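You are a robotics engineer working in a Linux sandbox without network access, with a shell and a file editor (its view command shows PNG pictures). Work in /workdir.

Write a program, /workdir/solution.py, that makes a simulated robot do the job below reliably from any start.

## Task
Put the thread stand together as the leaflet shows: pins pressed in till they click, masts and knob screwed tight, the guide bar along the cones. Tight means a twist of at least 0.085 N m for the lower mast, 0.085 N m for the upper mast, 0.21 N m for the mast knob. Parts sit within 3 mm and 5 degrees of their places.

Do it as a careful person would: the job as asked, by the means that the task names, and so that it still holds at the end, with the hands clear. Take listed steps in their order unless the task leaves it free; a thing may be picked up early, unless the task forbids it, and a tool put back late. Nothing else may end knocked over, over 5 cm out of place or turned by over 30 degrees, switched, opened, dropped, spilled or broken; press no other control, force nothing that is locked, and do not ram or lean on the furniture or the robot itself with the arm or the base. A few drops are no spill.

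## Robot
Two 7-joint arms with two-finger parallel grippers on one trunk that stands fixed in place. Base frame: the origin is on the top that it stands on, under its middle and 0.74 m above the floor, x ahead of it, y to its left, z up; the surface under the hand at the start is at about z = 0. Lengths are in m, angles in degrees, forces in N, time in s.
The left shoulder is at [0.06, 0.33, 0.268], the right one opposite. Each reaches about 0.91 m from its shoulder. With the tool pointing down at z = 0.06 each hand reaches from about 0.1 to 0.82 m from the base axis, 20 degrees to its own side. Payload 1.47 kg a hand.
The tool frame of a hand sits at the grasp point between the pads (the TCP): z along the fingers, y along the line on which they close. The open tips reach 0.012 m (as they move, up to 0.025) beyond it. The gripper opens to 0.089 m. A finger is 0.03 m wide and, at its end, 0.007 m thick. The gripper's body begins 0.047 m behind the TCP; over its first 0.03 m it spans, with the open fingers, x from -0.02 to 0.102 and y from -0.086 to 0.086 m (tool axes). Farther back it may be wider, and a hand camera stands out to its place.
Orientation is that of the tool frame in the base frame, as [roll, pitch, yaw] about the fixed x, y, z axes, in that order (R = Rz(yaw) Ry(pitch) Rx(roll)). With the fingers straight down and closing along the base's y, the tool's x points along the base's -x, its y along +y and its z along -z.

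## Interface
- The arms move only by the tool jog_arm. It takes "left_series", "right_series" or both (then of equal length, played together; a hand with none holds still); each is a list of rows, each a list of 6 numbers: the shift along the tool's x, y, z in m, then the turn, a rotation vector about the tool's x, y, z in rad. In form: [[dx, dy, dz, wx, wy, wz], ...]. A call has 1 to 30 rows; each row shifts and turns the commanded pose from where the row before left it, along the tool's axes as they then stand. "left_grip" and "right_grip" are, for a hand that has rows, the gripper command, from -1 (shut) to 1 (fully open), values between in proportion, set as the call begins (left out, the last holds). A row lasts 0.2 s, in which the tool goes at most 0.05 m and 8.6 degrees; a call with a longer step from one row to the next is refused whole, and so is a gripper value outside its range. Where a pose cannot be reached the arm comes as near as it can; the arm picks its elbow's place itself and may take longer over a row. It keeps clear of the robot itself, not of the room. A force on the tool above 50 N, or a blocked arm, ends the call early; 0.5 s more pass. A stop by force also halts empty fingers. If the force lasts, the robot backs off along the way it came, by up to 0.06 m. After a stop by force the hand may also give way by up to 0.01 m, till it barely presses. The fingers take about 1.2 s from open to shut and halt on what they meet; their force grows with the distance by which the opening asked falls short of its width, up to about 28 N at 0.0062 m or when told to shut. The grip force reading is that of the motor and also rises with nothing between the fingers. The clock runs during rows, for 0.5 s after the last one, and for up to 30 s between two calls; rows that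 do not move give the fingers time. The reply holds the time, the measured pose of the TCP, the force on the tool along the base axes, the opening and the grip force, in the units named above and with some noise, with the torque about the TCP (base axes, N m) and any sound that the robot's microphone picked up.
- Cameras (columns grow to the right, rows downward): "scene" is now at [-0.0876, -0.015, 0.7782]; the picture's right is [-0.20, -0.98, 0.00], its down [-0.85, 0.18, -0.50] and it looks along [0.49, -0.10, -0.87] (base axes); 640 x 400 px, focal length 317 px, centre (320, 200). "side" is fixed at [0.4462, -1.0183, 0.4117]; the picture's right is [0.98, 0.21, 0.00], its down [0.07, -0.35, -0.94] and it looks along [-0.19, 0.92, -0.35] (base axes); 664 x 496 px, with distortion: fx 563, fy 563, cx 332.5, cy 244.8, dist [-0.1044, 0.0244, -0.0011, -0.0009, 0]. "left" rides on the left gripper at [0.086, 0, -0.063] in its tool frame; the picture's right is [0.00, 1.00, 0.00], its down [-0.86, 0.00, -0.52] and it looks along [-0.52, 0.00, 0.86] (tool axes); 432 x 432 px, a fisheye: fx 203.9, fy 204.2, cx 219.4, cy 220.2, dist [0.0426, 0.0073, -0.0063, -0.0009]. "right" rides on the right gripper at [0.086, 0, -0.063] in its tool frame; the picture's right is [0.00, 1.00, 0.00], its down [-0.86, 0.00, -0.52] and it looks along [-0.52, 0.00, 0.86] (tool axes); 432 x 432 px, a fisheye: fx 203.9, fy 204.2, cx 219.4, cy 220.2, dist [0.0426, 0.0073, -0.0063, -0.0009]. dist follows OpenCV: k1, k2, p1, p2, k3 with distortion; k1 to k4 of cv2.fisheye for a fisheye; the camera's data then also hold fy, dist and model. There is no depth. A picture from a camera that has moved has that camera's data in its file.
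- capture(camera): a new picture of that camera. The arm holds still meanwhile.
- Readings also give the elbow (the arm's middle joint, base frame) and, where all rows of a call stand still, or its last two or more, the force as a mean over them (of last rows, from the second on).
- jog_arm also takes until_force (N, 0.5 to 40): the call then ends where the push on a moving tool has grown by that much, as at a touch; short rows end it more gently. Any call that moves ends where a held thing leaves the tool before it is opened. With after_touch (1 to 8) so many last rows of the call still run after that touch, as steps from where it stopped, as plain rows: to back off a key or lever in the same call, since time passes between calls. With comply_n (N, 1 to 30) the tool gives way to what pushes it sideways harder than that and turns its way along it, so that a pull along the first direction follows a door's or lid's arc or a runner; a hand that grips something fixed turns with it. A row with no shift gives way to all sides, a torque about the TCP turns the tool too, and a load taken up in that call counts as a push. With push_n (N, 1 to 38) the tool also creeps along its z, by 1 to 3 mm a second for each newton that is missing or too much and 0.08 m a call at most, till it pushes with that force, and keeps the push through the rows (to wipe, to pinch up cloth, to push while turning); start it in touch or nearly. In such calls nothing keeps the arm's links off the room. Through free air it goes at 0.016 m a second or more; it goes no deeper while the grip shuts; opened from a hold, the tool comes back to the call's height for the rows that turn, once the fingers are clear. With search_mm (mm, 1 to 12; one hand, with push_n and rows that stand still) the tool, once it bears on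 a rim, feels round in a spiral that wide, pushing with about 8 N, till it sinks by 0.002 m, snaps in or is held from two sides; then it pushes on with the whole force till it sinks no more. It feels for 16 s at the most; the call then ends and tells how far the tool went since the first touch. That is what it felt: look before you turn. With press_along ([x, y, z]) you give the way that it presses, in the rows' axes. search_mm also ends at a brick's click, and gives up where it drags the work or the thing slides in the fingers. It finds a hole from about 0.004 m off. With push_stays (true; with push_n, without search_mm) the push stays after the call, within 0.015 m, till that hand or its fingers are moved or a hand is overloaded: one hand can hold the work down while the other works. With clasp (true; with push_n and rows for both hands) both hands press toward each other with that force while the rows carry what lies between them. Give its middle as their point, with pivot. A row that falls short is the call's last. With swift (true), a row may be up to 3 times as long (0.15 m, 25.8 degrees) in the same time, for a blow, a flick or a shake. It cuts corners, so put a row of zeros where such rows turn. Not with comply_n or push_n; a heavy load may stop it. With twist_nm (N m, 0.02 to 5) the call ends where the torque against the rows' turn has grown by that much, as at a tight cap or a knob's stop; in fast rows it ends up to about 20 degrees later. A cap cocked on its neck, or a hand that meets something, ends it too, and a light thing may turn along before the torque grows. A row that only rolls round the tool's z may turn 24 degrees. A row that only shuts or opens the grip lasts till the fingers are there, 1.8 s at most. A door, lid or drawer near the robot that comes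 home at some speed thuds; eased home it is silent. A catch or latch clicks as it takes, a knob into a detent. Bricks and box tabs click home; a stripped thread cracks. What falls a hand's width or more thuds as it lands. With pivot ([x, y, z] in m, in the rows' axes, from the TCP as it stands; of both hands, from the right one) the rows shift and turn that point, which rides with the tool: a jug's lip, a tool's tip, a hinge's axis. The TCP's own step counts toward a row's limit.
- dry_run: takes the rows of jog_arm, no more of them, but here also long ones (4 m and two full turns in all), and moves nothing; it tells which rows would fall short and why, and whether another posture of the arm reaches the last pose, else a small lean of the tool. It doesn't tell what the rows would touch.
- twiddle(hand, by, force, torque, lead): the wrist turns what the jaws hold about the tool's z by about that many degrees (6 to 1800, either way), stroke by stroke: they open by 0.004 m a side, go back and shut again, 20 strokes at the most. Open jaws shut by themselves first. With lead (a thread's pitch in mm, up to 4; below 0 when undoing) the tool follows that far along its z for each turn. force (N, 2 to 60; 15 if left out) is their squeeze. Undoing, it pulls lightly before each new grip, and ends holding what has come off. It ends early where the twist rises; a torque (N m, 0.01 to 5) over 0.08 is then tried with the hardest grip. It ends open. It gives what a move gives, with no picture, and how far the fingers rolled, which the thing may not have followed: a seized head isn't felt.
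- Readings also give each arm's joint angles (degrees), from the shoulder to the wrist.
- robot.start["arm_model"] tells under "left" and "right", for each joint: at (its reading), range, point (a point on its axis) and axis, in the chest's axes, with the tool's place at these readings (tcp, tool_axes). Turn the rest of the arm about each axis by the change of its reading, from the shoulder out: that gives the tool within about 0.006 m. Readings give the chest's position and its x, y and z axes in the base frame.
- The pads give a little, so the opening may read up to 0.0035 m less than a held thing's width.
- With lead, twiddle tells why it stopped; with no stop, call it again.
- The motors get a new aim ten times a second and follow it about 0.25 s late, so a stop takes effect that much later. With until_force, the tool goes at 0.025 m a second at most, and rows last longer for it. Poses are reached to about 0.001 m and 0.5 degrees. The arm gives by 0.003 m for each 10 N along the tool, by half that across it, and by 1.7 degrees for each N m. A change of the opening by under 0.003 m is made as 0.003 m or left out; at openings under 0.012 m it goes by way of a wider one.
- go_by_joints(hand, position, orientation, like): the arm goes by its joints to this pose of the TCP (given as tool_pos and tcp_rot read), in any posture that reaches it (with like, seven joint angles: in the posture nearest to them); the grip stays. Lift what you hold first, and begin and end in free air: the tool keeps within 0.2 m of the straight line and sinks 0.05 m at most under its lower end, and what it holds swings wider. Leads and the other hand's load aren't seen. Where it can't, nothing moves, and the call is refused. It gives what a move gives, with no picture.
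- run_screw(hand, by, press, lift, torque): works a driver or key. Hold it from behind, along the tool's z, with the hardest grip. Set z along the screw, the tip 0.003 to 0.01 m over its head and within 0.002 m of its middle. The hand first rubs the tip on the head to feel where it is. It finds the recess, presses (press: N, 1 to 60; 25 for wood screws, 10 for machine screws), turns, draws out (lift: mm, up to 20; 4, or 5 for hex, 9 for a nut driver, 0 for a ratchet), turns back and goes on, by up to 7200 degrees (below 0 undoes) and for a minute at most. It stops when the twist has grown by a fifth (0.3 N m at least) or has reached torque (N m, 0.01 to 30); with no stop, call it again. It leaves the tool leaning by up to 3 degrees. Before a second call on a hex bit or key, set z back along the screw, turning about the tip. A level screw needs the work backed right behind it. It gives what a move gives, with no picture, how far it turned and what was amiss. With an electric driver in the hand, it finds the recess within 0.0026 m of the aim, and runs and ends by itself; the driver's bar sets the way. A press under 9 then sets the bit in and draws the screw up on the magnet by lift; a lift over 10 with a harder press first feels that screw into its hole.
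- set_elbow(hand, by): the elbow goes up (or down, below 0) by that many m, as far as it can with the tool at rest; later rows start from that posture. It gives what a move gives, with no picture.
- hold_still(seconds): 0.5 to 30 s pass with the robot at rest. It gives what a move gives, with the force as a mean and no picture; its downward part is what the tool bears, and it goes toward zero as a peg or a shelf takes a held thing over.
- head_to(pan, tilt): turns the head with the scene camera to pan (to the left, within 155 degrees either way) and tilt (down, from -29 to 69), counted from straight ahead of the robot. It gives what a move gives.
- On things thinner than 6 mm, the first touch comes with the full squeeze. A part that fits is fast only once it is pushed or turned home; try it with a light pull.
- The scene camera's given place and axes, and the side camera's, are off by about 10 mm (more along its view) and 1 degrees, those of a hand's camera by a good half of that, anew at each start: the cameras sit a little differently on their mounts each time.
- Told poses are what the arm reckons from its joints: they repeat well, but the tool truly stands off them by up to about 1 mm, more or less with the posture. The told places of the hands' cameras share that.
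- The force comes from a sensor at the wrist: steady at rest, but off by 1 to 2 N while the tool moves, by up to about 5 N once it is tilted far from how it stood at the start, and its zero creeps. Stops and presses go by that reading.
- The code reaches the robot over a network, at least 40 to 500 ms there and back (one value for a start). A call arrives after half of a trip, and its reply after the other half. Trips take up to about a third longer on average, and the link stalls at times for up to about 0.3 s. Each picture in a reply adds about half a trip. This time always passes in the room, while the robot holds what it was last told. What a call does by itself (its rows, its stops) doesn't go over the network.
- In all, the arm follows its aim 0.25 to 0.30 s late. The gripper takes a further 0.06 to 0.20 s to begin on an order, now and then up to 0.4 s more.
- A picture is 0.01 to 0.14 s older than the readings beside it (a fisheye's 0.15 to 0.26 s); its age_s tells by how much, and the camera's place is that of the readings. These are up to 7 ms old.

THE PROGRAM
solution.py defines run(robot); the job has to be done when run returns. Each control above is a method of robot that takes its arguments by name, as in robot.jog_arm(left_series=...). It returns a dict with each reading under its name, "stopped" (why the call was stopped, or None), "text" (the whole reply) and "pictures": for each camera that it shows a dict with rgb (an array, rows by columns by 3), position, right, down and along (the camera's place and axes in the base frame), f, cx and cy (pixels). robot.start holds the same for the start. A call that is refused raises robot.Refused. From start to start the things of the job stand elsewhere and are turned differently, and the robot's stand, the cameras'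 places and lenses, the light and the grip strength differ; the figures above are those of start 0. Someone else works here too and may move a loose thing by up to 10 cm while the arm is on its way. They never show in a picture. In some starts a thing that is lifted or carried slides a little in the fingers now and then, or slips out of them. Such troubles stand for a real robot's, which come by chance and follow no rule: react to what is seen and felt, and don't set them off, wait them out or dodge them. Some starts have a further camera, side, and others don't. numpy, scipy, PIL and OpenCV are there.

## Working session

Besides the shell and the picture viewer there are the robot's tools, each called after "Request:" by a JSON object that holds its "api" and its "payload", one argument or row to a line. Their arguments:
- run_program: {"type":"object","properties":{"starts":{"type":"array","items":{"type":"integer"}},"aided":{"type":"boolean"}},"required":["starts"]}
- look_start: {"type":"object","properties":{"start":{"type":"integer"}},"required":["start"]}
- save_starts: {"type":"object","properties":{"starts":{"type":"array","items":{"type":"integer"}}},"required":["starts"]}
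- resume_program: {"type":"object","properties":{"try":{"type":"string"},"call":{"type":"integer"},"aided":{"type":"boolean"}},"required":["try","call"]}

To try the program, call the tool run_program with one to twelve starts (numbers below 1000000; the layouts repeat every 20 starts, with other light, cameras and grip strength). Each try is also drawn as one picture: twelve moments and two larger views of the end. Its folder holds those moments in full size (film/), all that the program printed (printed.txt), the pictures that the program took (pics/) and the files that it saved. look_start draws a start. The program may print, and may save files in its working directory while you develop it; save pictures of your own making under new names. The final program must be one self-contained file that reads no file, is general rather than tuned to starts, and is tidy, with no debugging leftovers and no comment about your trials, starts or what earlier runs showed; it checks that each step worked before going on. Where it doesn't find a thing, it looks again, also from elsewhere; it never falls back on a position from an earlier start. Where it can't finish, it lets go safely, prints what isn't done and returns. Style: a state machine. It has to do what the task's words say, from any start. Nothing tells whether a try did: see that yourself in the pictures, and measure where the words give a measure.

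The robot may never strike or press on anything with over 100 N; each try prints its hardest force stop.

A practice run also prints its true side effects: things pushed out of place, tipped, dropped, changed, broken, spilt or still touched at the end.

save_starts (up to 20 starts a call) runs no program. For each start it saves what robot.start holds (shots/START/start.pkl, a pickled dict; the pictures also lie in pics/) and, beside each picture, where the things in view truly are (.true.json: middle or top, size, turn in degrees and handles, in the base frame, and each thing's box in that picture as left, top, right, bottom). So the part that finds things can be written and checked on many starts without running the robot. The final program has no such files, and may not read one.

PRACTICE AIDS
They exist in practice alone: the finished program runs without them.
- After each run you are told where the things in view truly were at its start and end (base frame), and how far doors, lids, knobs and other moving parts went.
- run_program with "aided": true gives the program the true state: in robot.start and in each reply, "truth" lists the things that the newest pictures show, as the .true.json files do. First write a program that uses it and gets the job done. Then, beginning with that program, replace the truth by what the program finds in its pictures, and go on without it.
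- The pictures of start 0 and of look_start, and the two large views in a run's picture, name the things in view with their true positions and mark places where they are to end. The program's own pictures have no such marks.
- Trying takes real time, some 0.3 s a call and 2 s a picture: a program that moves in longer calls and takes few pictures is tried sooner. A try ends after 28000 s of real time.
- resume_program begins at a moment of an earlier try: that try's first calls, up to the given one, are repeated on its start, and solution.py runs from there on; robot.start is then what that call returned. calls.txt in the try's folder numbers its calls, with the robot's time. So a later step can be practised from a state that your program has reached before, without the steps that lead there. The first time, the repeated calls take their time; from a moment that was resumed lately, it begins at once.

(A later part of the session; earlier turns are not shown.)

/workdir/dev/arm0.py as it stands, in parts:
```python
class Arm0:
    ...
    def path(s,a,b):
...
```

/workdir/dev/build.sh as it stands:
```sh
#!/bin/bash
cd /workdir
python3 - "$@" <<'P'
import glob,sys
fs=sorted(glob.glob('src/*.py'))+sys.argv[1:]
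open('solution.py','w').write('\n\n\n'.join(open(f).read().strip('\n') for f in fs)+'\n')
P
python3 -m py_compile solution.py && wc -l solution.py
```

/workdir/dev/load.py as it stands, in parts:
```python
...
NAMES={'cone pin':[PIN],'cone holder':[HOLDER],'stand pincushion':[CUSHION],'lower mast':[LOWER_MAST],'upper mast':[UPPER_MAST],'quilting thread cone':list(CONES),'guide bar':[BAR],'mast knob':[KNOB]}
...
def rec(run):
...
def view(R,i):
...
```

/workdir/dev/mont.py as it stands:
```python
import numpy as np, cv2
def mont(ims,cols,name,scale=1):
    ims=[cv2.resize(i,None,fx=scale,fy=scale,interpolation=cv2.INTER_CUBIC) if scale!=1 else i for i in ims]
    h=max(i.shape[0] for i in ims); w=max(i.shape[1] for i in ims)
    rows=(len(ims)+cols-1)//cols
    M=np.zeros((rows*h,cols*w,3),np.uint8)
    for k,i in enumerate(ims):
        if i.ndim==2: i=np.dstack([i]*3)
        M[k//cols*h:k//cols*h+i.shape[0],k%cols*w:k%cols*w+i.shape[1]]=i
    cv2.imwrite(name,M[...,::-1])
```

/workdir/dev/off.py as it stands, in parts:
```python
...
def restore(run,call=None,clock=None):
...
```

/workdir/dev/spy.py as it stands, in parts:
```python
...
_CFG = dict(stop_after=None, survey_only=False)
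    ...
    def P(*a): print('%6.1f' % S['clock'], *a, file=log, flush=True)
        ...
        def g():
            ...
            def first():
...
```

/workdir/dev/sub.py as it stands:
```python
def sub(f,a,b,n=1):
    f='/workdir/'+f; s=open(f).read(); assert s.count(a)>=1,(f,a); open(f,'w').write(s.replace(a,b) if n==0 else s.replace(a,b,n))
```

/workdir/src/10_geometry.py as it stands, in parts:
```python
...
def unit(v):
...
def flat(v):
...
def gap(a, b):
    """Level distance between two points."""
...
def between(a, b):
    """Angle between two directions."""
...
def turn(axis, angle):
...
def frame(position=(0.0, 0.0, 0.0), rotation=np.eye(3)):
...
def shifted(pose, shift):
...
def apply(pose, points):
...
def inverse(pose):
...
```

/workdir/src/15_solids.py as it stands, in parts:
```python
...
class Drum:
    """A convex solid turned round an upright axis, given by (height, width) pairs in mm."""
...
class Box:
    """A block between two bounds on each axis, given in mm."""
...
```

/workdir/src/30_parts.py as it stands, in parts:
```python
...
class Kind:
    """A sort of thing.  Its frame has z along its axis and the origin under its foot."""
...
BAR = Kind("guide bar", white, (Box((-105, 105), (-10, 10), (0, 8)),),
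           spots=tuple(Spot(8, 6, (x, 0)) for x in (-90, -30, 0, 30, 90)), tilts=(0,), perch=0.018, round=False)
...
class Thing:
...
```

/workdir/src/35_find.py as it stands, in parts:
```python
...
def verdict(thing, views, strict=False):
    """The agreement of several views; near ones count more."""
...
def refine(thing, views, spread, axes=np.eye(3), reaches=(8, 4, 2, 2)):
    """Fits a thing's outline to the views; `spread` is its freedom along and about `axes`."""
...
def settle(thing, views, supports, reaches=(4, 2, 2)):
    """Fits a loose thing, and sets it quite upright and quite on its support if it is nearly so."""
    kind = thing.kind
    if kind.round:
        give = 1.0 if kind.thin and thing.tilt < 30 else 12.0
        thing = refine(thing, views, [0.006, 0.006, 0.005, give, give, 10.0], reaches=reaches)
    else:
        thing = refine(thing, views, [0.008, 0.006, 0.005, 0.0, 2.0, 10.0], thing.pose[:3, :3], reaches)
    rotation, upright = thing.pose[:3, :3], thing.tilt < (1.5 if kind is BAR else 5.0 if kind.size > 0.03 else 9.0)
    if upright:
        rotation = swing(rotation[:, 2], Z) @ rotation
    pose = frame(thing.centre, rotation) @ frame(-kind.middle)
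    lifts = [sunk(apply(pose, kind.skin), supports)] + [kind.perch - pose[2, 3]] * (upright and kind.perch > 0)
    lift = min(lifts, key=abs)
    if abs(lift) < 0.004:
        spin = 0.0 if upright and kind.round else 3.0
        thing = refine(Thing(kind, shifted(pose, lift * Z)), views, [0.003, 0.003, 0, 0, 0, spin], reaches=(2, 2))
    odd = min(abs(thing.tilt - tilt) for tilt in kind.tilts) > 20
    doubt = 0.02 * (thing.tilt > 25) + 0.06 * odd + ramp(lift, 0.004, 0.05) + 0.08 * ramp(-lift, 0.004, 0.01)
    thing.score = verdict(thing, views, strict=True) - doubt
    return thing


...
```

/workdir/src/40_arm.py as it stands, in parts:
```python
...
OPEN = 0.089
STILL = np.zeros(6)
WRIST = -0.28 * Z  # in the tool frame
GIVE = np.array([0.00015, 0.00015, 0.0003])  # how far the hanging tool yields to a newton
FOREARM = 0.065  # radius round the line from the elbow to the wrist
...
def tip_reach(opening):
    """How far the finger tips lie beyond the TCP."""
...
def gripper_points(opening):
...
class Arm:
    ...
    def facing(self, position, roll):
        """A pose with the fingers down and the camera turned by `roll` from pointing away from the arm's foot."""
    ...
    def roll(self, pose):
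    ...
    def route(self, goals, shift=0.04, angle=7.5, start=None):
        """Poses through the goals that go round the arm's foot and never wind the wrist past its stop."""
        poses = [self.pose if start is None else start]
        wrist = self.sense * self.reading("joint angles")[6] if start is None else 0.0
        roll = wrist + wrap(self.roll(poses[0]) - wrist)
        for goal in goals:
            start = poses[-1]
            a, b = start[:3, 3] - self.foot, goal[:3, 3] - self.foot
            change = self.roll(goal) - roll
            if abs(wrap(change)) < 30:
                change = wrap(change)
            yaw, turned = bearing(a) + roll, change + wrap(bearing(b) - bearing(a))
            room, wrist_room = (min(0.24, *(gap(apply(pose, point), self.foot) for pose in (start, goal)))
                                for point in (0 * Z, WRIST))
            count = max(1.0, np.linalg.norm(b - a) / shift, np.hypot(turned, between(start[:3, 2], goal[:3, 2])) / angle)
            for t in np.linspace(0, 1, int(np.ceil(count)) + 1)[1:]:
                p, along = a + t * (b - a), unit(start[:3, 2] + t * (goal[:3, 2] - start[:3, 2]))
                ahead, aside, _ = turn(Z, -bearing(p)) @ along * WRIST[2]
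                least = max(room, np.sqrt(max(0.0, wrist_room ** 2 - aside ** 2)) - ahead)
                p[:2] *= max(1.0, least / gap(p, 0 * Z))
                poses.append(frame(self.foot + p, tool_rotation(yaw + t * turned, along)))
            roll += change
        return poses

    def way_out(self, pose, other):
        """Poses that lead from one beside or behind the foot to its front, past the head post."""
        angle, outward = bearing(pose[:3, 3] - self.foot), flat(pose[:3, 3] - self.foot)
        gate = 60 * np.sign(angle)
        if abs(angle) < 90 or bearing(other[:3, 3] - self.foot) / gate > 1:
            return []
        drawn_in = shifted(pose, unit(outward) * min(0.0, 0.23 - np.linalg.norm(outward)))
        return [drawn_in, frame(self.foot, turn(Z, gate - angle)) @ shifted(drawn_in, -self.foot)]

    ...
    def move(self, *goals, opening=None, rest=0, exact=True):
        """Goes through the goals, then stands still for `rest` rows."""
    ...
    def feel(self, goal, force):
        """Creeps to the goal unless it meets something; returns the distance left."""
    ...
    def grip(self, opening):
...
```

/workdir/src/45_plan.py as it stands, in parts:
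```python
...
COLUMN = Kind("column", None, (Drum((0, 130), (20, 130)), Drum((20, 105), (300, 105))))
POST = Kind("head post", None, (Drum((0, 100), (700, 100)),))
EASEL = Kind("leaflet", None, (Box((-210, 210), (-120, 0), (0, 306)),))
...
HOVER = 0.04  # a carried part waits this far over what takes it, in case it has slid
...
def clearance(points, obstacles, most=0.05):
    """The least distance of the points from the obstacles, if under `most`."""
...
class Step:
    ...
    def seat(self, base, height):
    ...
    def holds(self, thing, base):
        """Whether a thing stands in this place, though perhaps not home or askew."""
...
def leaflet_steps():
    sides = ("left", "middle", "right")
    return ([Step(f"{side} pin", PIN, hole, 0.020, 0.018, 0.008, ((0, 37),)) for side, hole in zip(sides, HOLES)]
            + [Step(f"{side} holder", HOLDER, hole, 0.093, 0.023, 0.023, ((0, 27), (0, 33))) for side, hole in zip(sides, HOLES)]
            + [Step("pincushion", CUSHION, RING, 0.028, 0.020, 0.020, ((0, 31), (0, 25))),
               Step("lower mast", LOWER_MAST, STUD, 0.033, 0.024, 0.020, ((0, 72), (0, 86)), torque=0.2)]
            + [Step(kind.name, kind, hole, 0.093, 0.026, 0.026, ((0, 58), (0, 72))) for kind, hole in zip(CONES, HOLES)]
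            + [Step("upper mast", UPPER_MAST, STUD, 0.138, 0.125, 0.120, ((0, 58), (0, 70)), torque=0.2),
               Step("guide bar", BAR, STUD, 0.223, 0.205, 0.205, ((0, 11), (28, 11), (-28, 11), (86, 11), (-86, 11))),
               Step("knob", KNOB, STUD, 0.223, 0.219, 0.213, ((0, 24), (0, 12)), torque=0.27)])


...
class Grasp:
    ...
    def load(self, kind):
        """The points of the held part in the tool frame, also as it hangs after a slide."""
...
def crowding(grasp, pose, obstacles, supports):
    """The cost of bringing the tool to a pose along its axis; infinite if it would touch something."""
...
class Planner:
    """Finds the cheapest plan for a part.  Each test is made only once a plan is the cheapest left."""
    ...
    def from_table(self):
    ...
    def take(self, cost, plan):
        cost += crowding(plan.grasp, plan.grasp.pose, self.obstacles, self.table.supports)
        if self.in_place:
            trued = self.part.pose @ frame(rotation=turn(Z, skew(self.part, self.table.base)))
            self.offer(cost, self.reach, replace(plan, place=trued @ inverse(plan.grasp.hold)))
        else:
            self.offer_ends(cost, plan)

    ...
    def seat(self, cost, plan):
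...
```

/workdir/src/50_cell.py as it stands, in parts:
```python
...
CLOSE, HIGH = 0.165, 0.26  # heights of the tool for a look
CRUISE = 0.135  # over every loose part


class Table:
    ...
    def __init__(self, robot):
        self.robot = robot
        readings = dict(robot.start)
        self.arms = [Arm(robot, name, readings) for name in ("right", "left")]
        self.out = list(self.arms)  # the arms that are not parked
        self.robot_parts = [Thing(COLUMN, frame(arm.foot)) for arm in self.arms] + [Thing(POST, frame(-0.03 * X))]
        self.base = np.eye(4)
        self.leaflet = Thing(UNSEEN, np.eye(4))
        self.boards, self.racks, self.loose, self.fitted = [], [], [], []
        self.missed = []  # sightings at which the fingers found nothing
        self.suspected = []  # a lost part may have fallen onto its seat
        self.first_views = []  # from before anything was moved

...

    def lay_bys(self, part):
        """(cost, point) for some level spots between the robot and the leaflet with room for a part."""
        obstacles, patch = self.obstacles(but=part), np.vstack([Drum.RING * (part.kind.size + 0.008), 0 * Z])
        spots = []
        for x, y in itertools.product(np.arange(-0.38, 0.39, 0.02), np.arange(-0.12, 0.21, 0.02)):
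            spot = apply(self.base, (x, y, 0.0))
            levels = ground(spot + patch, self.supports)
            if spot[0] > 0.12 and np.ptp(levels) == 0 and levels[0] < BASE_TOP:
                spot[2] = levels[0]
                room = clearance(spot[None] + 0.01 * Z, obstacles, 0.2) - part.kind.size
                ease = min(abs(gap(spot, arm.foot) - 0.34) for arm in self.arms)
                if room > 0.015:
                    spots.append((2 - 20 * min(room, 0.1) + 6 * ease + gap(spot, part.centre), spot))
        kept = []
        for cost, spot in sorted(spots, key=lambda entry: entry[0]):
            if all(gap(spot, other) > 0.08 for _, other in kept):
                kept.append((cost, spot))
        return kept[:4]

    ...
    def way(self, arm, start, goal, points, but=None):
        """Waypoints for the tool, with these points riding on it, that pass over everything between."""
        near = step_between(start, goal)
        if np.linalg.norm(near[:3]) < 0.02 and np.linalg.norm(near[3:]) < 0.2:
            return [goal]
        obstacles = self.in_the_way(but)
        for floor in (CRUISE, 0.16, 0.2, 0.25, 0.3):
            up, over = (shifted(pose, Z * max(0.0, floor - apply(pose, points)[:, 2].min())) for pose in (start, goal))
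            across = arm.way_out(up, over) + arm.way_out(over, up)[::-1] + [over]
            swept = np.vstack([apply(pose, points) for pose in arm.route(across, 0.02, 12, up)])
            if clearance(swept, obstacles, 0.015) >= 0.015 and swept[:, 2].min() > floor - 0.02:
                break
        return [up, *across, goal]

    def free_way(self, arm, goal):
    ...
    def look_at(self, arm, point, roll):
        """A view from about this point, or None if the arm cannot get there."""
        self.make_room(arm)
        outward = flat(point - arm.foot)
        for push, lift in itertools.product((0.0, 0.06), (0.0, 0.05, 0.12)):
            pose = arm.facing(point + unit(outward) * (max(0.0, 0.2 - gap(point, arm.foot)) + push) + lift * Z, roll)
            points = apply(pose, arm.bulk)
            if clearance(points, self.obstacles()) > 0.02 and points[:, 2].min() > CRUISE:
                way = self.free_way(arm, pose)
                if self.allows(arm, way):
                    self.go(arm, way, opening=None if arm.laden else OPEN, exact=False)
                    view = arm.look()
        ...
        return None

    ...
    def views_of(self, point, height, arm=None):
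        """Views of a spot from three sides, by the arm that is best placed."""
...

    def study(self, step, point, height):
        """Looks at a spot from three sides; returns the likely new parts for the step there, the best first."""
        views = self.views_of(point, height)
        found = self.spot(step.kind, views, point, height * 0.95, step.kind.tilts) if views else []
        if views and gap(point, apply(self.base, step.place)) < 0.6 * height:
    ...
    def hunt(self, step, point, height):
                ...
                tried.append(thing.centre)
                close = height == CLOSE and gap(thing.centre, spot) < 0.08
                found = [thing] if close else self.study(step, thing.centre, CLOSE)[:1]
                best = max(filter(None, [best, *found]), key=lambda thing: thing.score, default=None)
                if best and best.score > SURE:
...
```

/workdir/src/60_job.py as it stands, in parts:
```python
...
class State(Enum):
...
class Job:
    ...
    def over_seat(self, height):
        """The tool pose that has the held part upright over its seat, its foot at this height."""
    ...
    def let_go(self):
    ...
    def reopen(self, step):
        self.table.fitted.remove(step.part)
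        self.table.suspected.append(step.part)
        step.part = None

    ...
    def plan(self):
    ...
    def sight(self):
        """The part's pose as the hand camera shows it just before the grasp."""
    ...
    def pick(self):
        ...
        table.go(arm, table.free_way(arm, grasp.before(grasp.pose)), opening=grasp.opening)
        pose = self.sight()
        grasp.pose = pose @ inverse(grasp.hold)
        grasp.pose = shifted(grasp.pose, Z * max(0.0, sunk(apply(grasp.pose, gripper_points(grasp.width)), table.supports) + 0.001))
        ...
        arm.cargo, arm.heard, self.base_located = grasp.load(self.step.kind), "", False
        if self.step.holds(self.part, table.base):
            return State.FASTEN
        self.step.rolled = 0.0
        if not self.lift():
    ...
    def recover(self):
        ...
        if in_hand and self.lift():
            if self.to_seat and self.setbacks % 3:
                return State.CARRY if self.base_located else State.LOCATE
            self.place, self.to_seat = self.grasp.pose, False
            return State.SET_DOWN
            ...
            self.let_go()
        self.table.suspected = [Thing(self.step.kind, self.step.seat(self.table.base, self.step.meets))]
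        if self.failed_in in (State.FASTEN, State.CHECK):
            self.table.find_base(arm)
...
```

```bash
cd /workdir && cp -r src bak/src_ctx7a && cat > /tmp/inhand.py <<'E'
exec(open('dev/load.py').read())
from multiprocessing import Pool
K={s.name:s.kind for s in leaflet_steps()}
def one(run):
    out=[]
    R=rec(run)
    for i,p in enumerate(R['pics']):
        if p['state'] in('carry','set_down') and p.get('rgb') is not None:
            v=view(R,i); tool=p['tool']; kind=K[p['step']]; ex=Thing(kind,tool@p['hold']); lean=between(p['hold'][:3,2],-Z)
            slides=[way*l for way in (tool[:3,2],-Z)[:1+(lean>5)] for l in np.arange(-.004,.04,.002)]
            best=max([Thing(kind,shifted(ex.pose,s)) for s in slides],key=lambda t:verdict(t,[v])-3*np.linalg.norm(t.centre-ex.centre))
            a=refine(best,[v],[0.0015, 0.0003, 0.003, 0.2, 1.5, 0.2], tool[:3, :3], (3, 2, 2))
            pads=tool@frame(Z*(tip_reach(p['opening'])-.012))
            G=[(ang,s,Thing(kind,pads@frame(Z*s,turn(Y,ang))@inverse(pads)@ex.pose)) for ang in range(-48,49,4) if abs(ang)>5 for s in (-.005,0,.005,.01)]
            ang,s,b=max(G,key=lambda g:verdict(g[2],[v]))
            b=refine(b,[v],[0.003, 0.0003, 0.003, 0.2, 3, 0.2], tool[:3, :3], (3, 2, 2))
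            nm=[k for k,x in NAMES.items() if kind in x][0]; c=[t for t in p['truth'] or [] if t['name']==nm]
            t=min(c,key=lambda t:np.linalg.norm(ex.centre-t['centre'])) if c else None
            out.append((run,i,kind.name,round(a.score,2),round(b.score,2),ang,round(ex.tilt),round(b.tilt),t and t['tilt'],t and round(1000*np.linalg.norm(a.centre-t['centre']),1),t and round(1000*np.linalg.norm(b.centre-t['centre']),1)))
    return out
import os
runs=[r for r in sorted(os.listdir('runs')) if r[:3] in('023','024','025') and os.path.exists(f'runs/{r}/rec.pkl')]
with Pool(3) as P: L=sum(P.map(one,runs,1),[])
print(len(L))
for k in sorted({l[2] for l in L}): print(k,np.percentile([l[3] for l in L if l[2]==k],[0,5,25,50]),np.percentile([l[4]-l[3] for l in L if l[2]==k],[50,90,100]))
for l in L:
    if l[4]>l[3]-.02 or l[3]<.5 or (l[8] is not None and abs(l[8]-l[6])>5): print(*l)
E
nproc; time OMP_NUM_THREADS=1 python3 /tmp/inhand.py
```

```text
2
238
blue cone [0.47 0.52 0.8  0.89] [-0.05  0.14  0.18]
guide bar [0.11 0.48 0.84 0.9 ] [-0.25 -0.01  0.53]
holder [0.28 0.32 0.56 0.73] [0.01 0.1  0.21]
knob [0.47 0.62 0.75 0.81] [0.05 0.14 0.17]
lower mast [0.18 0.2  0.5  0.67] [-0.08  0.08  0.17]
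pin [0.   0.   0.06 0.14] [0.06 0.38 0.56]
pincushion [0.27 0.27 0.55 0.7 ] [0.   0.38 0.43]
red cone [0.64 0.83 0.95 0.98] [-0.01  0.01  0.03]
upper mast [0.68 0.7  0.74 0.78] [-0.02  0.02  0.08]
yellow cone [0.15 0.51 0.56 0.64] [-0.03  0.02  0.1 ]
023_start0 20 pin 0.19 0.2 28 0 28 0 38.7 9.6
023_start0 22 pin 0.1 0.46 -40 0 40 0 35.1 14.7
023_start0 24 pin 0.14 0.08 28 0 27 0 39.6 13.1
023_start0 26 holder 0.64 0.68 -8 0 2 1 1.8 1.9
023_start0 29 holder 1.1 1.1 -8 0 1 0 1.0 1.7
023_start0 35 pincushion 0.76 0.76 -8 0 3 0 0.8 1.1
023_start0 39 pincushion 0.77 0.76 -8 0 1 0 0.7 1.2
023_start0 42 lower mast 0.18 0.35 16 0 16 0 5.4 11.4
023_start0 55 yellow cone 0.15 0.25 48 95 47 95 2.3 2.3
023_start0 68 yellow cone 0.55 0.56 -8 95 95 96 3.2 3.9
023_start0 86 yellow cone 0.55 0.57 -8 94 95 95 3.3 3.9
023_start0 95 yellow cone 0.56 0.55 -8 95 96 96 3.6 3.8
023_start0 104 yellow cone 0.57 0.57 -8 95 96 96 3.9 4.2
023_start0 113 yellow cone 0.57 0.58 -8 95 96 96 3.9 4.5
023_start0 122 yellow cone 0.55 0.55 -8 95 95 95 3.1 3.7
023_start0 131 yellow cone 0.57 0.56 -8 95 96 96 3.1 3.4
023_start0 135 yellow cone 0.41 0.41 -8 95 92 96 0.6 0.7
023_start0 140 yellow cone 0.55 0.55 -8 95 96 96 3.1 3.7
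023_start0 149 yellow cone 0.55 0.55 -8 95 96 96 4.1 4.3
023_start0 158 yellow cone 0.58 0.58 -8 95 96 96 3.3 3.5
023_start0 167 yellow cone 0.55 0.58 -8 95 96 96 3.3 3.5
023_start11 20 pin 0.0 0.16 28 0 28 0 2.2 6.5
023_start11 22 pin 0.16 0.13 24 0 25 0 35.7 12.5
023_start11 24 pin 0.09 0.15 28 0 28 0 6.4 6.2
023_start11 26 holder 0.28 0.34 24 0 25 0 2.4 5.6
023_start11 29 holder 0.44 0.42 8 0 2 0 2.4 1.1
023_start11 32 holder 0.74 0.78 -12 0 7 1 0.9 2.8
023_start11 42 lower mast 0.64 0.74 -8 0 4 0 1.7 5.8
023_start11 58 blue cone 0.57 0.75 8 0 2 1 0.6 1.8
023_start11 73 knob 0.47 0.45 20 85 65 96 2.7 1.8
023_start11 78 knob 0.74 0.73 -8 0 7 4 0.9 1.5
023_start15 20 pin 0.37 0.26 8 0 7 0 2.0 4.0
023_start15 22 pin 0.0 0.04 28 0 28 0 2.7 13.7
023_start15 24 pin 0.06 0.58 -36 0 36 1 27.5 13.9
023_start15 26 holder 0.33 0.44 -24 0 22 0 1.7 2.5
023_start15 29 holder 0.56 0.57 -8 0 2 1 2.5 2.0
023_start15 32 holder 0.78 0.79 -8 0 3 1 1.7 1.6
023_start15 35 pincushion 0.73 0.72 8 0 2 3 0.5 0.7
023_start15 45 red cone 0.99 0.98 8 0 2 0 1.1 1.8
023_start15 76 upper mast 0.73 0.73 -8 0 8 1 1.0 9.9
023_start15 102 knob 0.9 0.92 -36 0 37 0 0.8 5.3
023_start2 20 pin 0.21 0.0 -48 0 49 0 37.7 11.1
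023_start2 22 pin 0.16 0.08 -28 0 27 0 35.3 8.2
023_start2 24 pin 0.14 0.22 -32 0 32 0 39.0 8.3
023_start2 26 holder 1.0 1.0 -8 0 3 0 1.4 0.5
023_start2 29 holder 0.91 0.91 8 0 2 0 0.5 1.2
023_start2 32 holder 0.79 0.81 -8 0 4 0 0.7 2.8
023_start2 35 pincushion 0.81 0.81 -8 0 1 0 0.6 1.2
023_start2 39 pincushion 0.79 0.79 -8 0 1 0 0.9 1.1
023_start2 53 red cone 0.94 0.95 8 0 2 0 2.1 2.9
023_start2 72 upper mast 0.68 0.68 -8 0 8 0 1.7 9.9
023_start2 84 knob 0.76 0.83 8 0 6 0 1.9 1.3
023_start3 20 pin 0.0 0.22 -32 0 33 0 2.0 12.6
023_start3 22 pin 0.06 0.0 -36 0 36 0 38.3 13.4
023_start3 26 holder 0.71 0.71 -12 0 4 0 1.0 1.6
023_start3 29 holder 0.65 0.65 -12 0 3 0 1.2 1.4
023_start3 32 holder 0.76 0.88 -8 0 3 0 1.0 1.9
023_start3 35 pincushion 0.27 0.64 -28 0 35 2 0.4 4.8
023_start3 38 lower mast 0.41 0.41 8 0 8 0 1.8 5.6
023_start3 51 red cone 0.99 0.99 8 0 2 1 1.1 1.1
023_start3 55 red cone 0.98 0.97 8 0 1 1 2.3 3.2
023_start3 67 upper mast 0.77 0.79 -8 0 8 0 3.3 9.6
023_start3 79 knob 0.92 0.96 8 0 7 0 1.2 1.4
023_start4 20 pin 0.16 0.13 28 0 28 0 38.1 13.1
023_start4 22 pin 0.18 0.24 -44 0 45 0 7.9 15.1
023_start4 24 pin 0.13 0.2 -40 0 39 0 8.8 15.7
023_start4 26 holder 0.28 0.29 -12 0 4 0 2.3 2.5
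023_start4 29 holder 0.64 0.66 -8 0 3 0 2.6 2.9
023_start4 32 holder 0.7 0.72 -16 0 15 0 2.1 5.5
023_start4 35 pincushion 0.55 0.62 -28 0 34 0 1.0 7.3
023_start4 46 pincushion 1.0 0.99 -8 0 8 1 0.4 1.1
023_start4 49 lower mast 0.39 0.33 16 0 16 0 2.0 2.4
023_start4 55 red cone 0.88 0.87 8 0 1 1 2.6 1.9
023_start4 58 yellow cone 0.71 0.75 8 0 1 0 1.5 2.4
023_start4 64 upper mast 0.92 0.93 -8 0 8 0 1.8 10.2
023_start7 20 pin 0.22 0.18 28 0 29 0 37.1 8.4
023_start7 22 pin 0.15 0.13 28 0 27 0 37.5 13.2
023_start7 24 pin 0.15 0.56 -36 0 36 0 38.3 12.5
023_start7 57 holder 0.43 0.52 -16 0 17 0 0.6 6.1
023_start7 60 holder 0.46 0.46 -12 0 4 0 0.9 1.3
023_start7 63 holder 0.68 0.79 -8 0 3 0 0.7 1.9
023_start7 66 pincushion 0.67 0.67 -8 0 1 0 0.5 0.6
023_start7 70 pincushion 0.71 0.7 -8 0 1 0 0.8 1.2
023_start7 80 red cone 0.95 0.98 8 0 1 0 1.1 1.6
023_start7 84 red cone 0.97 0.98 8 0 2 1 0.7 1.6
023_start7 87 yellow cone 0.82 0.88 8 0 0 0 1.5 1.2
023_start7 112 knob 0.84 0.94 8 0 7 0 1.1 2.3
023_start8 18 pin 0.17 0.0 -16 0 17 0 37.8 10.4
023_start8 22 pin 0.17 0.38 -16 0 17 0 36.9 10.7
023_start8 24 pin 0.15 0.14 -40 0 40 0 37.5 14.9
023_start8 41 pin 0.0 0.0 -16 0 16 0 2.8 10.2
023_start8 46 holder 0.84 0.85 -8 0 2 0 1.2 1.9
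024_start17 20 pin 0.16 0.11 -16 0 17 0 38.3 11.1
024_start17 22 pin 0.1 0.26 -32 0 31 1 28.0 8.7
024_start17 24 pin 0.04 0.0 -16 0 17 0 10.1 10.6
024_start3 20 pin 0.16 0.15 20 0 20 0 35.2 11.4
024_start3 22 pin 0.0 0.3 -36 0 35 0 2.1 12.3
024_start3 24 pin 0.16 0.08 -44 0 45 0 38.9 16.5
024_start7 20 pin 0.18 0.25 28 0 28 0 39.5 8.2
024_start7 22 pin 0.12 0.14 28 0 28 0 32.8 13.5
024_start7 24 pin 0.0 0.56 -36 0 36 0 1.4 13.2
024_start8 18 pin 0.16 0.21 28 0 28 0 37.3 11.9
024_start8 20 pin 0.03 0.0 -16 0 16 0 7.3 10.3
024_start8 40 pin 0.7 0.9 16 0 16 0 1.7 5.2
025_start0 20 pin 0.18 0.13 28 0 28 1 38.4 13.0
025_start0 22 pin 0.12 0.21 -40 0 39 0 35.1 15.2
025_start0 24 pin 0.07 0.29 -32 0 32 0 37.0 12.2
025_start0 26 holder 0.59 0.59 8 0 4 2 1.0 0.7
025_start0 32 holder 0.74 0.74 -8 0 4 0 0.6 2.1
025_start0 35 pincushion 0.4 0.63 -24 0 29 0 0.9 6.5
025_start0 42 lower mast 0.21 0.25 16 0 16 0 1.7 11.1
025_start0 66 guide bar 0.11 0.64 24 0 24 24 38.8 1.6
025_start0 78 guide bar 0.92 0.91 8 0 1 179 1.1 1.0
025_start0 84 knob 0.8 0.94 20 0 19 0 0.7 5.8
025_start1 20 pin 0.19 0.34 -28 0 28 0 39.9 9.0
025_start1 22 pin 0.0 0.0 -40 0 40 0 1.6 15.0
025_start1 24 pin 0.04 0.47 -36 0 36 0 8.7 14.0
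025_start1 28 pin 0.05 0.4 -40 0 40 1 9.4 15.8
025_start1 30 holder 0.72 0.77 -8 0 1 0 0.9 2.6
025_start1 33 holder 0.79 0.8 -8 0 3 0 1.0 2.1
025_start1 36 holder 0.85 0.87 -8 0 4 0 0.5 1.5
025_start1 39 pincushion 0.27 0.61 -28 0 34 4 0.5 6.2
025_start1 63 blue cone 0.47 0.63 8 0 5 1 0.4 5.3
025_start1 78 knob 0.83 0.88 8 0 7 0 1.1 1.5
025_start15 20 pin 0.13 0.0 -16 0 18 1 36.3 11.9
025_start15 22 pin 0.0 0.11 -36 0 35 0 1.2 15.2
025_start15 24 pin 0.0 0.17 -36 0 35 0 1.0 14.5
025_start15 26 holder 0.32 0.34 -12 0 3 0 1.2 1.0
025_start15 29 holder 0.44 0.45 -8 0 2 1 2.5 2.0
025_start15 32 holder 0.78 0.79 -8 0 4 0 1.1 2.0
025_start15 36 holder 0.78 0.8 -8 0 5 1 2.0 3.1
025_start15 37 holder 0.54 0.68 -24 0 26 30 4.9 6.3
025_start15 38 holder 0.59 0.67 -20 0 22 27 4.1 6.2
025_start15 39 holder 0.39 0.6 -24 5 29 30 3.9 3.4
025_start15 44 holder 0.82 0.83 -12 0 5 0 0.8 1.4
025_start15 47 pincushion 0.56 0.96 -12 0 14 4 0.8 3.3
025_start15 51 pincushion 0.54 0.97 -16 0 16 3 0.8 3.3
025_start15 64 red cone 0.99 0.98 8 0 2 0 1.5 2.4
025_start15 92 knob 0.82 0.87 -8 0 7 0 0.8 2.0
025_start19 20 pin 0.21 0.52 -44 0 44 0 38.6 16.5
025_start19 22 pin 0.14 0.17 -48 0 48 0 34.7 15.6
025_start19 24 pin 0.0 0.18 24 0 25 0 5.4 6.7
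025_start19 26 holder 0.99 1.0 8 0 2 0 0.9 1.0
025_start19 32 holder 0.79 0.8 -8 0 5 1 1.5 2.5
025_start19 35 pincushion 0.69 0.68 -8 0 3 4 0.7 0.9
025_start19 41 red cone 0.98 0.97 8 0 1 0 1.2 1.7
025_start19 44 yellow cone 0.89 0.88 8 0 1 0 1.5 2.0
025_start19 47 blue cone 0.83 0.82 8 0 2 0 1.1 0.8
025_start19 50 upper mast 0.74 0.75 -8 0 8 0 2.0 10.6
025_start19 62 knob 0.74 0.91 16 0 15 1 1.0 5.2
025_start5 20 pin 0.14 0.0 -32 0 32 1 38.6 9.1
025_start5 22 pin 0.18 0.27 -36 0 35 0 39.3 13.9
025_start5 24 pin 0.13 0.49 -40 0 40 0 38.0 13.0
025_start5 36 holder 0.61 0.6 12 0 2 0 0.6 0.7
025_start5 43 holder 0.75 0.75 -8 0 3 0 0.8 0.9
025_start5 46 pincushion 0.57 0.67 -32 0 35 0 1.4 9.1
025_start5 64 upper mast 0.78 0.86 -8 0 7 0 2.0 9.7
025_start5 76 knob 0.75 0.88 8 0 7 0 0.8 1.6
025_start8 18 pin 0.23 0.38 -40 0 40 0 38.5 14.3
025_start8 22 pin 0.25 0.0 -40 0 39 0 39.4 14.7
025_start8 24 pin 0.16 0.58 -40 0 39 0 38.3 14.1
025_start8 44 pin 0.11 0.51 -44 0 44 0 36.3 15.3
025_start8 49 holder 0.85 0.84 -8 0 2 0 1.5 2.2
real	0m41.735s
user	1m20.167s
sys	0m0.893s
```

```bash
cd /workdir && cat > /tmp/e.py <<'E'
exec(open('dev/sub.py').read())
P='src/45_plan.py'; C='src/50_cell.py'; J='src/60_job.py'; F='src/35_find.py'
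sub(P,'''POST = Kind("head post", None, (Drum((0, 100), (700, 100)),))''','''POST = Kind("head post", None, (Drum((0, 100), (700, 100), at=(-0.01, 0)), Box((-115, 75), (-32, 32), (88, 108))))
SWEEP = Kind("room in which the guide bar turns", None, (Drum((-18, 210), (8, 210)),))''')
sub(C,'''[Thing(POST, frame(-0.03 * X))]''','''[Thing(POST, np.eye(4))]''')
sub(P,'''((0, 11), (28, 11), (-28, 11), (86, 11), (-86, 11))),''','''[(x, 11) for x in (0, 28, -28, 36, -36, 86, -86)]),''')
sub(P,'''        cost += crowding(plan.grasp, plan.grasp.pose, self.obstacles, self.table.supports)
        if self.in_place:''','''        cost += crowding(plan.grasp, plan.grasp.pose, self.obstacles, self.table.supports)
        cost += 4.0 * (clearance(apply(plan.grasp.pose, gripper_points(plan.grasp.width)), self.obstacles) < 0.002)
        if self.in_place:''')
sub(C,'''        self.suspected = []  # a lost part may have fallen onto its seat
''','''        self.suspected = []  # parts that may or may not be on their seats
''')
sub(C,'''    def lay_bys(self, part):''','''    def suspect(self, step):
        self.suspected.append(Thing(step.kind if step.kind.round else SWEEP, step.seat(self.base, step.meets)))

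    def lay_bys(self, part):''')
sub(J,'''        self.table.suspected.append(step.part)
''','''        self.table.suspect(step)
''')
sub(J,'''        self.table.suspected = [Thing(self.step.kind, self.step.seat(self.table.base, self.step.meets))]
''','''        self.table.suspect(self.step)
''')
sub(C,'''            up, over = (shifted(pose, Z * max(0.0, floor - apply(pose, points)[:, 2].min())) for pose in (start, goal))
            across = arm.way_out(up, over) + arm.way_out(over, up)[::-1] + [over]
            swept = np.vstack([apply(pose, points) for pose in arm.route(across, 0.02, 12, up)])
            if clearance(swept, obstacles, 0.015) >= 0.015 and swept[:, 2].min() > floor - 0.02:
                break
        return [up, *across, goal]
''','''            up, down = (arm.way_up(pose, points, floor) for pose in (start, goal))
            across = up + arm.way_out(up[-1], goal) + (down + arm.way_out(down[-1], start))[::-1]
            swept = np.vstack([apply(pose, points) for pose in arm.route(across[1:], 0.02, 12, across[0])])
            if clearance(swept, obstacles, 0.015) >= 0.015 and swept[:, 2].min() > CRUISE - 0.02:
                break
        return across + [goal]
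''')
sub(C,'''CRUISE = 0.135  # over every loose part
''','')
A='src/40_arm.py'
sub(A,'''STILL = np.zeros(6)
''','''STILL = np.zeros(6)
CRUISE = 0.135  # a height over every loose part
''')
sub(A,'''    def way_out(self, pose, other):''','''    def way_up(self, pose, points, floor):
        """Poses that lift the points on the tool over a floor, and far enough from the foot to be turned."""
        points, tool = apply(pose, points), pose[:3, 3]
        span = np.hypot(*(points[points[:, 2] < tool[2] + 0.03] - tool)[:, :2].T).max()
        outward = unit(flat(tool - self.foot)) * max(0.0, 0.12 + span - gap(tool, self.foot))
        rise = [Z * max(0.0, height - points[:, 2].min()) for height in (CRUISE, floor)]
        return [shifted(pose, rise[0])] * int(outward.any()) + [shifted(pose, rise[1] + outward)]

    def way_out(self, pose, other):''')
sub(C,'''itertools.product((0.0, 0.06), (0.0, 0.05, 0.12))''','''itertools.product((0.0, 0.06, -0.1), (0.0, 0.05, 0.12))''')
sub(C,'''            pose = arm.facing(point + unit(outward) * (max(0.0, 0.2 - gap(point, arm.foot)) + push) + lift * Z, roll)
''','''            pose = arm.facing(point + unit(outward) * max(0.2 - near + max(push, 0), push) + lift * Z, roll)
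''')
sub(C,'''        outward = flat(point - arm.foot)
        for push''','''        outward, near = flat(point - arm.foot), gap(point, arm.foot)
        for push''')
sub(C,'''    def study(self, step, point, height):
        """Looks at a spot from three sides; returns the likely new parts for the step there, the best first."""
        views = self.views_of(point, height)
''','''    def study(self, step, point, height, earlier=()):
        """Looks at a spot from three sides; returns the likely new parts for the step there, the best first."""
        views = self.views_of(point, height)
        views += earlier * (len(views) < 2)
''')
sub(C,'''                close = height == CLOSE and gap(thing.centre, spot) < 0.08
                found = [thing] if close else self.study(step, thing.centre, CLOSE)[:1]
''','''                settled = step.holds(thing, self.base) or height == CLOSE and gap(thing.centre, spot) < 0.08
                found = [thing] if settled else self.study(step, thing.centre, CLOSE, thing.views)[:1]
''')
sub(F,'''    if abs(lift) < 0.004:
''','''    if abs(lift) < 0.004 or upright and -0.0065 < lift < 0.012:
''')
sub(J,'''        pose = self.sight()
''','''        in_place = self.step.holds(self.part, table.base)
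        pose = self.part.pose if in_place and self.just_seen else self.sight()
''')
sub(J,'''        if self.step.holds(self.part, table.base):
            return State.FASTEN
''','''        if in_place:
            return State.FASTEN
''')
sub(J,'''            if self.to_seat and self.setbacks % 3:
                return State.CARRY if self.base_located else State.LOCATE
''','''            if self.to_seat and not self.base_located:
                return State.LOCATE
''')
E
python3 /tmp/e.py && dev/build.sh dev/spy.py && python3 dev/plans.py 025_start0 930 3; cat src/10_geometry.py | grep "^def"
```

```text
2057 solution.py
part guide bar [ 0.16 -0.36  0.02] top bearing 81 tilt 0 base [ 0.25 -0.08] 84
seat    5.3 ok 1 right lean  35 slant 35->35 roll  -63->  34 strain 1.8->0.5 crowd 0.2->0.0 at [ 0.3  -0.05]
seat    5.4 ok 1 right lean  20 slant 20->20 roll  -65->  35 strain 3.2->0.0 crowd 0.2->0.0 at [ 0.3  -0.05]
seat    5.5 ok 1 right lean  35 slant 35->35 roll  -76->  37 strain 2.5->0.2 crowd 0.8->0.1 at [ 0.3  -0.08]
def unit(v):
def wrap(angle):
def bearing(v):
def heading(angle):
def flat(v):
def gap(a, b):
def between(a, b):
def turn(axis, angle):
def swing(a, b):
def frame(position=(0.0, 0.0, 0.0), rotation=np.eye(3)):
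def twisted(vector):
def shifted(pose, shift):
def apply(pose, points):
def inverse(pose):
def tool_rotation(yaw, along=-Z):
def tool_yaw(rotation):
def step_between(a, b):
```

```bash
cd /workdir && cat > /tmp/a.py <<'E'
exec(open('dev/off.py').read())
for run,clock in (('025_start0',930),('025_start1',955),('023_start3',996)):
    job,R=restore(run,clock=clock); T=job.table
    pl=Planner(T,job.step,job.part,[],0); n=[0]
    def reach(cost,plan):
        arm,grasp=plan.arm,plan.grasp
        over = shifted(plan.place, (HOVER + plan.to_seat * (job.step.meets - job.step.rests)) * Z)
        load=grasp.load(job.part.kind); bulk = np.vstack([gripper_points(grasp.width), load])
        w=T.way(arm,grasp.pose,over,bulk,job.part); rt=arm.route(w,start=grasp.pose)
        d=[(np.hypot(*(apply(p,load)-arm.foot)[:,:2].T).min(),p[2,3]) for p in rt]
        print(run,'%.1f lean %.0f x %.0f'%(cost,grasp.lean,1000*inverse(grasp.hold)[0,3]),'way',[(round(gap(p[:3,3],arm.foot),2),round(p[2,3],2)) for p in w],'minr',np.array(min(d)))
        n[0]+=1; return n[0]>(9 if run=='025_start0' else 1)
    pl.reach=reach; pl.from_table()
E
python3 /tmp/a.py | sed 's/np.float64//g'; grep -n "NEXT\|FIND" runs/025_start8/log.txt | sed -n 1,12p;  grep -n "NEXT\|EXPER" runs/025_start0/log.txt | sed -n 13,17p; grep -n "NEXT\|EXPER" runs/025_start5/log.txt | sed -n 14,18p;
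```

```text
025_start0 5.3 lean 35 x -35 way [(0.12, (0.17)), (0.27, (0.2)), (0.37, (0.28)), (0.37, (0.28))] minr [0.1  0.07]
025_start0 5.4 lean 20 x -31 way [(0.12, (0.17)), (0.26, (0.24)), (0.37, (0.28)), (0.37, (0.28))] minr [0.1  0.04]
025_start0 5.5 lean 35 x -7 way [(0.11, (0.17)), (0.27, (0.17)), (0.35, (0.28)), (0.35, (0.28))] minr [0.1  0.04]
025_start0 5.5 lean 35 x -7 way [(0.11, (0.17)), (0.24, (0.24)), (0.34, (0.28)), (0.34, (0.28))] minr [0.1  0.04]
025_start0 5.6 lean 35 x -35 way [(0.12, (0.17)), (0.27, (0.29)), (0.31, (0.29)), (0.31, (0.28))] minr [0.1  0.04]
025_start0 6.0 lean 20 x -31 way [(0.12, (0.17)), (0.26, (0.29)), (0.32, (0.29)), (0.32, (0.28))] minr [0.1  0.04]
025_start0 6.0 lean 50 x -11 way [(0.11, (0.17)), (0.25, (0.28)), (0.33, (0.28)), (0.33, (0.28))] minr [0.1  0.07]
025_start0 6.4 lean 35 x -35 way [(0.12, (0.17)), (0.27, (0.29)), (0.31, (0.29)), (0.31, (0.28))] minr [0.1  0.07]
025_start0 6.5 lean 20 x -89 way [(0.15, (0.17)), (0.32, (0.29)), (0.42, (0.29)), (0.42, (0.28))] minr [0.07 0.29]
025_start0 6.6 lean 35 x -93 way [(0.16, (0.17)), (0.33, (0.29)), (0.42, (0.29)), (0.42, (0.28))] minr [0.08 0.29]
025_start1 3.3 lean 20 x -31 way [(0.14, (0.17)), (0.26, (0.24)), (0.32, (0.28)), (0.32, (0.28))] minr [0.09 0.07]
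025_start1 3.5 lean 35 x -7 way [(0.12, (0.17)), (0.27, (0.17)), (0.3, (0.28)), (0.3, (0.28))] minr [0.09 0.07]
023_start3 2.3 lean 20 x -3 way [(0.15, (0.17)), (0.25, (0.24)), (0.35, (0.28)), (0.35, (0.28))] minr [0.14 0.04]
023_start3 2.6 lean 20 x -3 way [(0.15, (0.17)), (0.24, (0.29)), (0.34, (0.29)), (0.34, (0.28))] minr [0.14 0.04]
33:  91.5 NEXT  call 57
66: 193.0 NEXT left pin call 86
91: 228.5 NEXT middle pin call 104
92: 228.5 FIND right pin call 104
158: 433.2 NEXT right pin call 203
181: 471.9 NEXT left holder call 220
202: 507.1 NEXT middle holder call 236
266: 551.0 FIND right holder call 326
279: 569.0 FIND right holder call 340
338: 913.9 NEXT upper mast call 306
350: 928.7 NEXT guide bar call 315
415:1071.9 EXPERIMENT turn bar 40
419:1085.7 NEXT guide bar call 385
451:1311.4 NEXT knob call 417
366: 864.8 NEXT guide bar call 327
387: 898.9 EXPERIMENT turn bar 40
391: 911.4 NEXT guide bar call 348
423:1115.0 NEXT knob call 376
436:1126.8 NEXT  call 385
```

```bash
cd /workdir && cat > /tmp/e.py <<'E'
exec(open('dev/sub.py').read())
A='src/40_arm.py'
sub(A,'''            room, wrist_room = (min(0.24, *(gap(apply(pose, point), self.foot) for pose in (start, goal)))
                                for point in (0 * Z, WRIST))
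''','''            room, wrist_room = (min(enough, *(gap(apply(pose, point), self.foot) for pose in (start, goal)))
                                for point, enough in ((0 * Z, 0.32), (WRIST, 0.24)))
''')
E
python3 /tmp/e.py; python3 /tmp/a.py | sed 's/np.float64//g' | grep "x -[89]"
cat > dev/cfg.py <<'E'
def _turn_bar(job, P):
    if job.step and job.step.kind is BAR and job.step.part and not _CFG.get('turned'):
        _CFG['turned'] = 1; a = job.arm; ang = (40, -25, 8, -75)[int(abs(job.table.base[0, 3]) * 1000) % 4]; P('EXPERIMENT turn bar', ang)
        a.feel(job.over_seat(job.step.home), 6); a.grip(0); piv = job.step.seat(job.table.base, 0); st = a.pose
        if abs(a.roll(st) + ang) > 140: ang = -ang
        a.move(*(piv @ frame(rotation=turn(Z, x)) @ inverse(piv) @ st for x in np.linspace(0, ang, 20))); job.let_go()
def _maybe(job, P):
    if int(abs(job.table.base[1, 3]) * 100) % 2: _turn_bar(job, P)
_CFG.update(limit=2600, before={'next': _maybe})
E
dev/build.sh dev/spy.py
```

```text
025_start0 6.5 lean 20 x -89 way [(0.15, (0.17)), (0.32, (0.29)), (0.42, (0.29)), (0.42, (0.28))] minr [0.1  0.07]
025_start0 6.6 lean 35 x -93 way [(0.16, (0.17)), (0.33, (0.29)), (0.42, (0.29)), (0.42, (0.28))] minr [0.1  0.07]
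2057 solution.py
```

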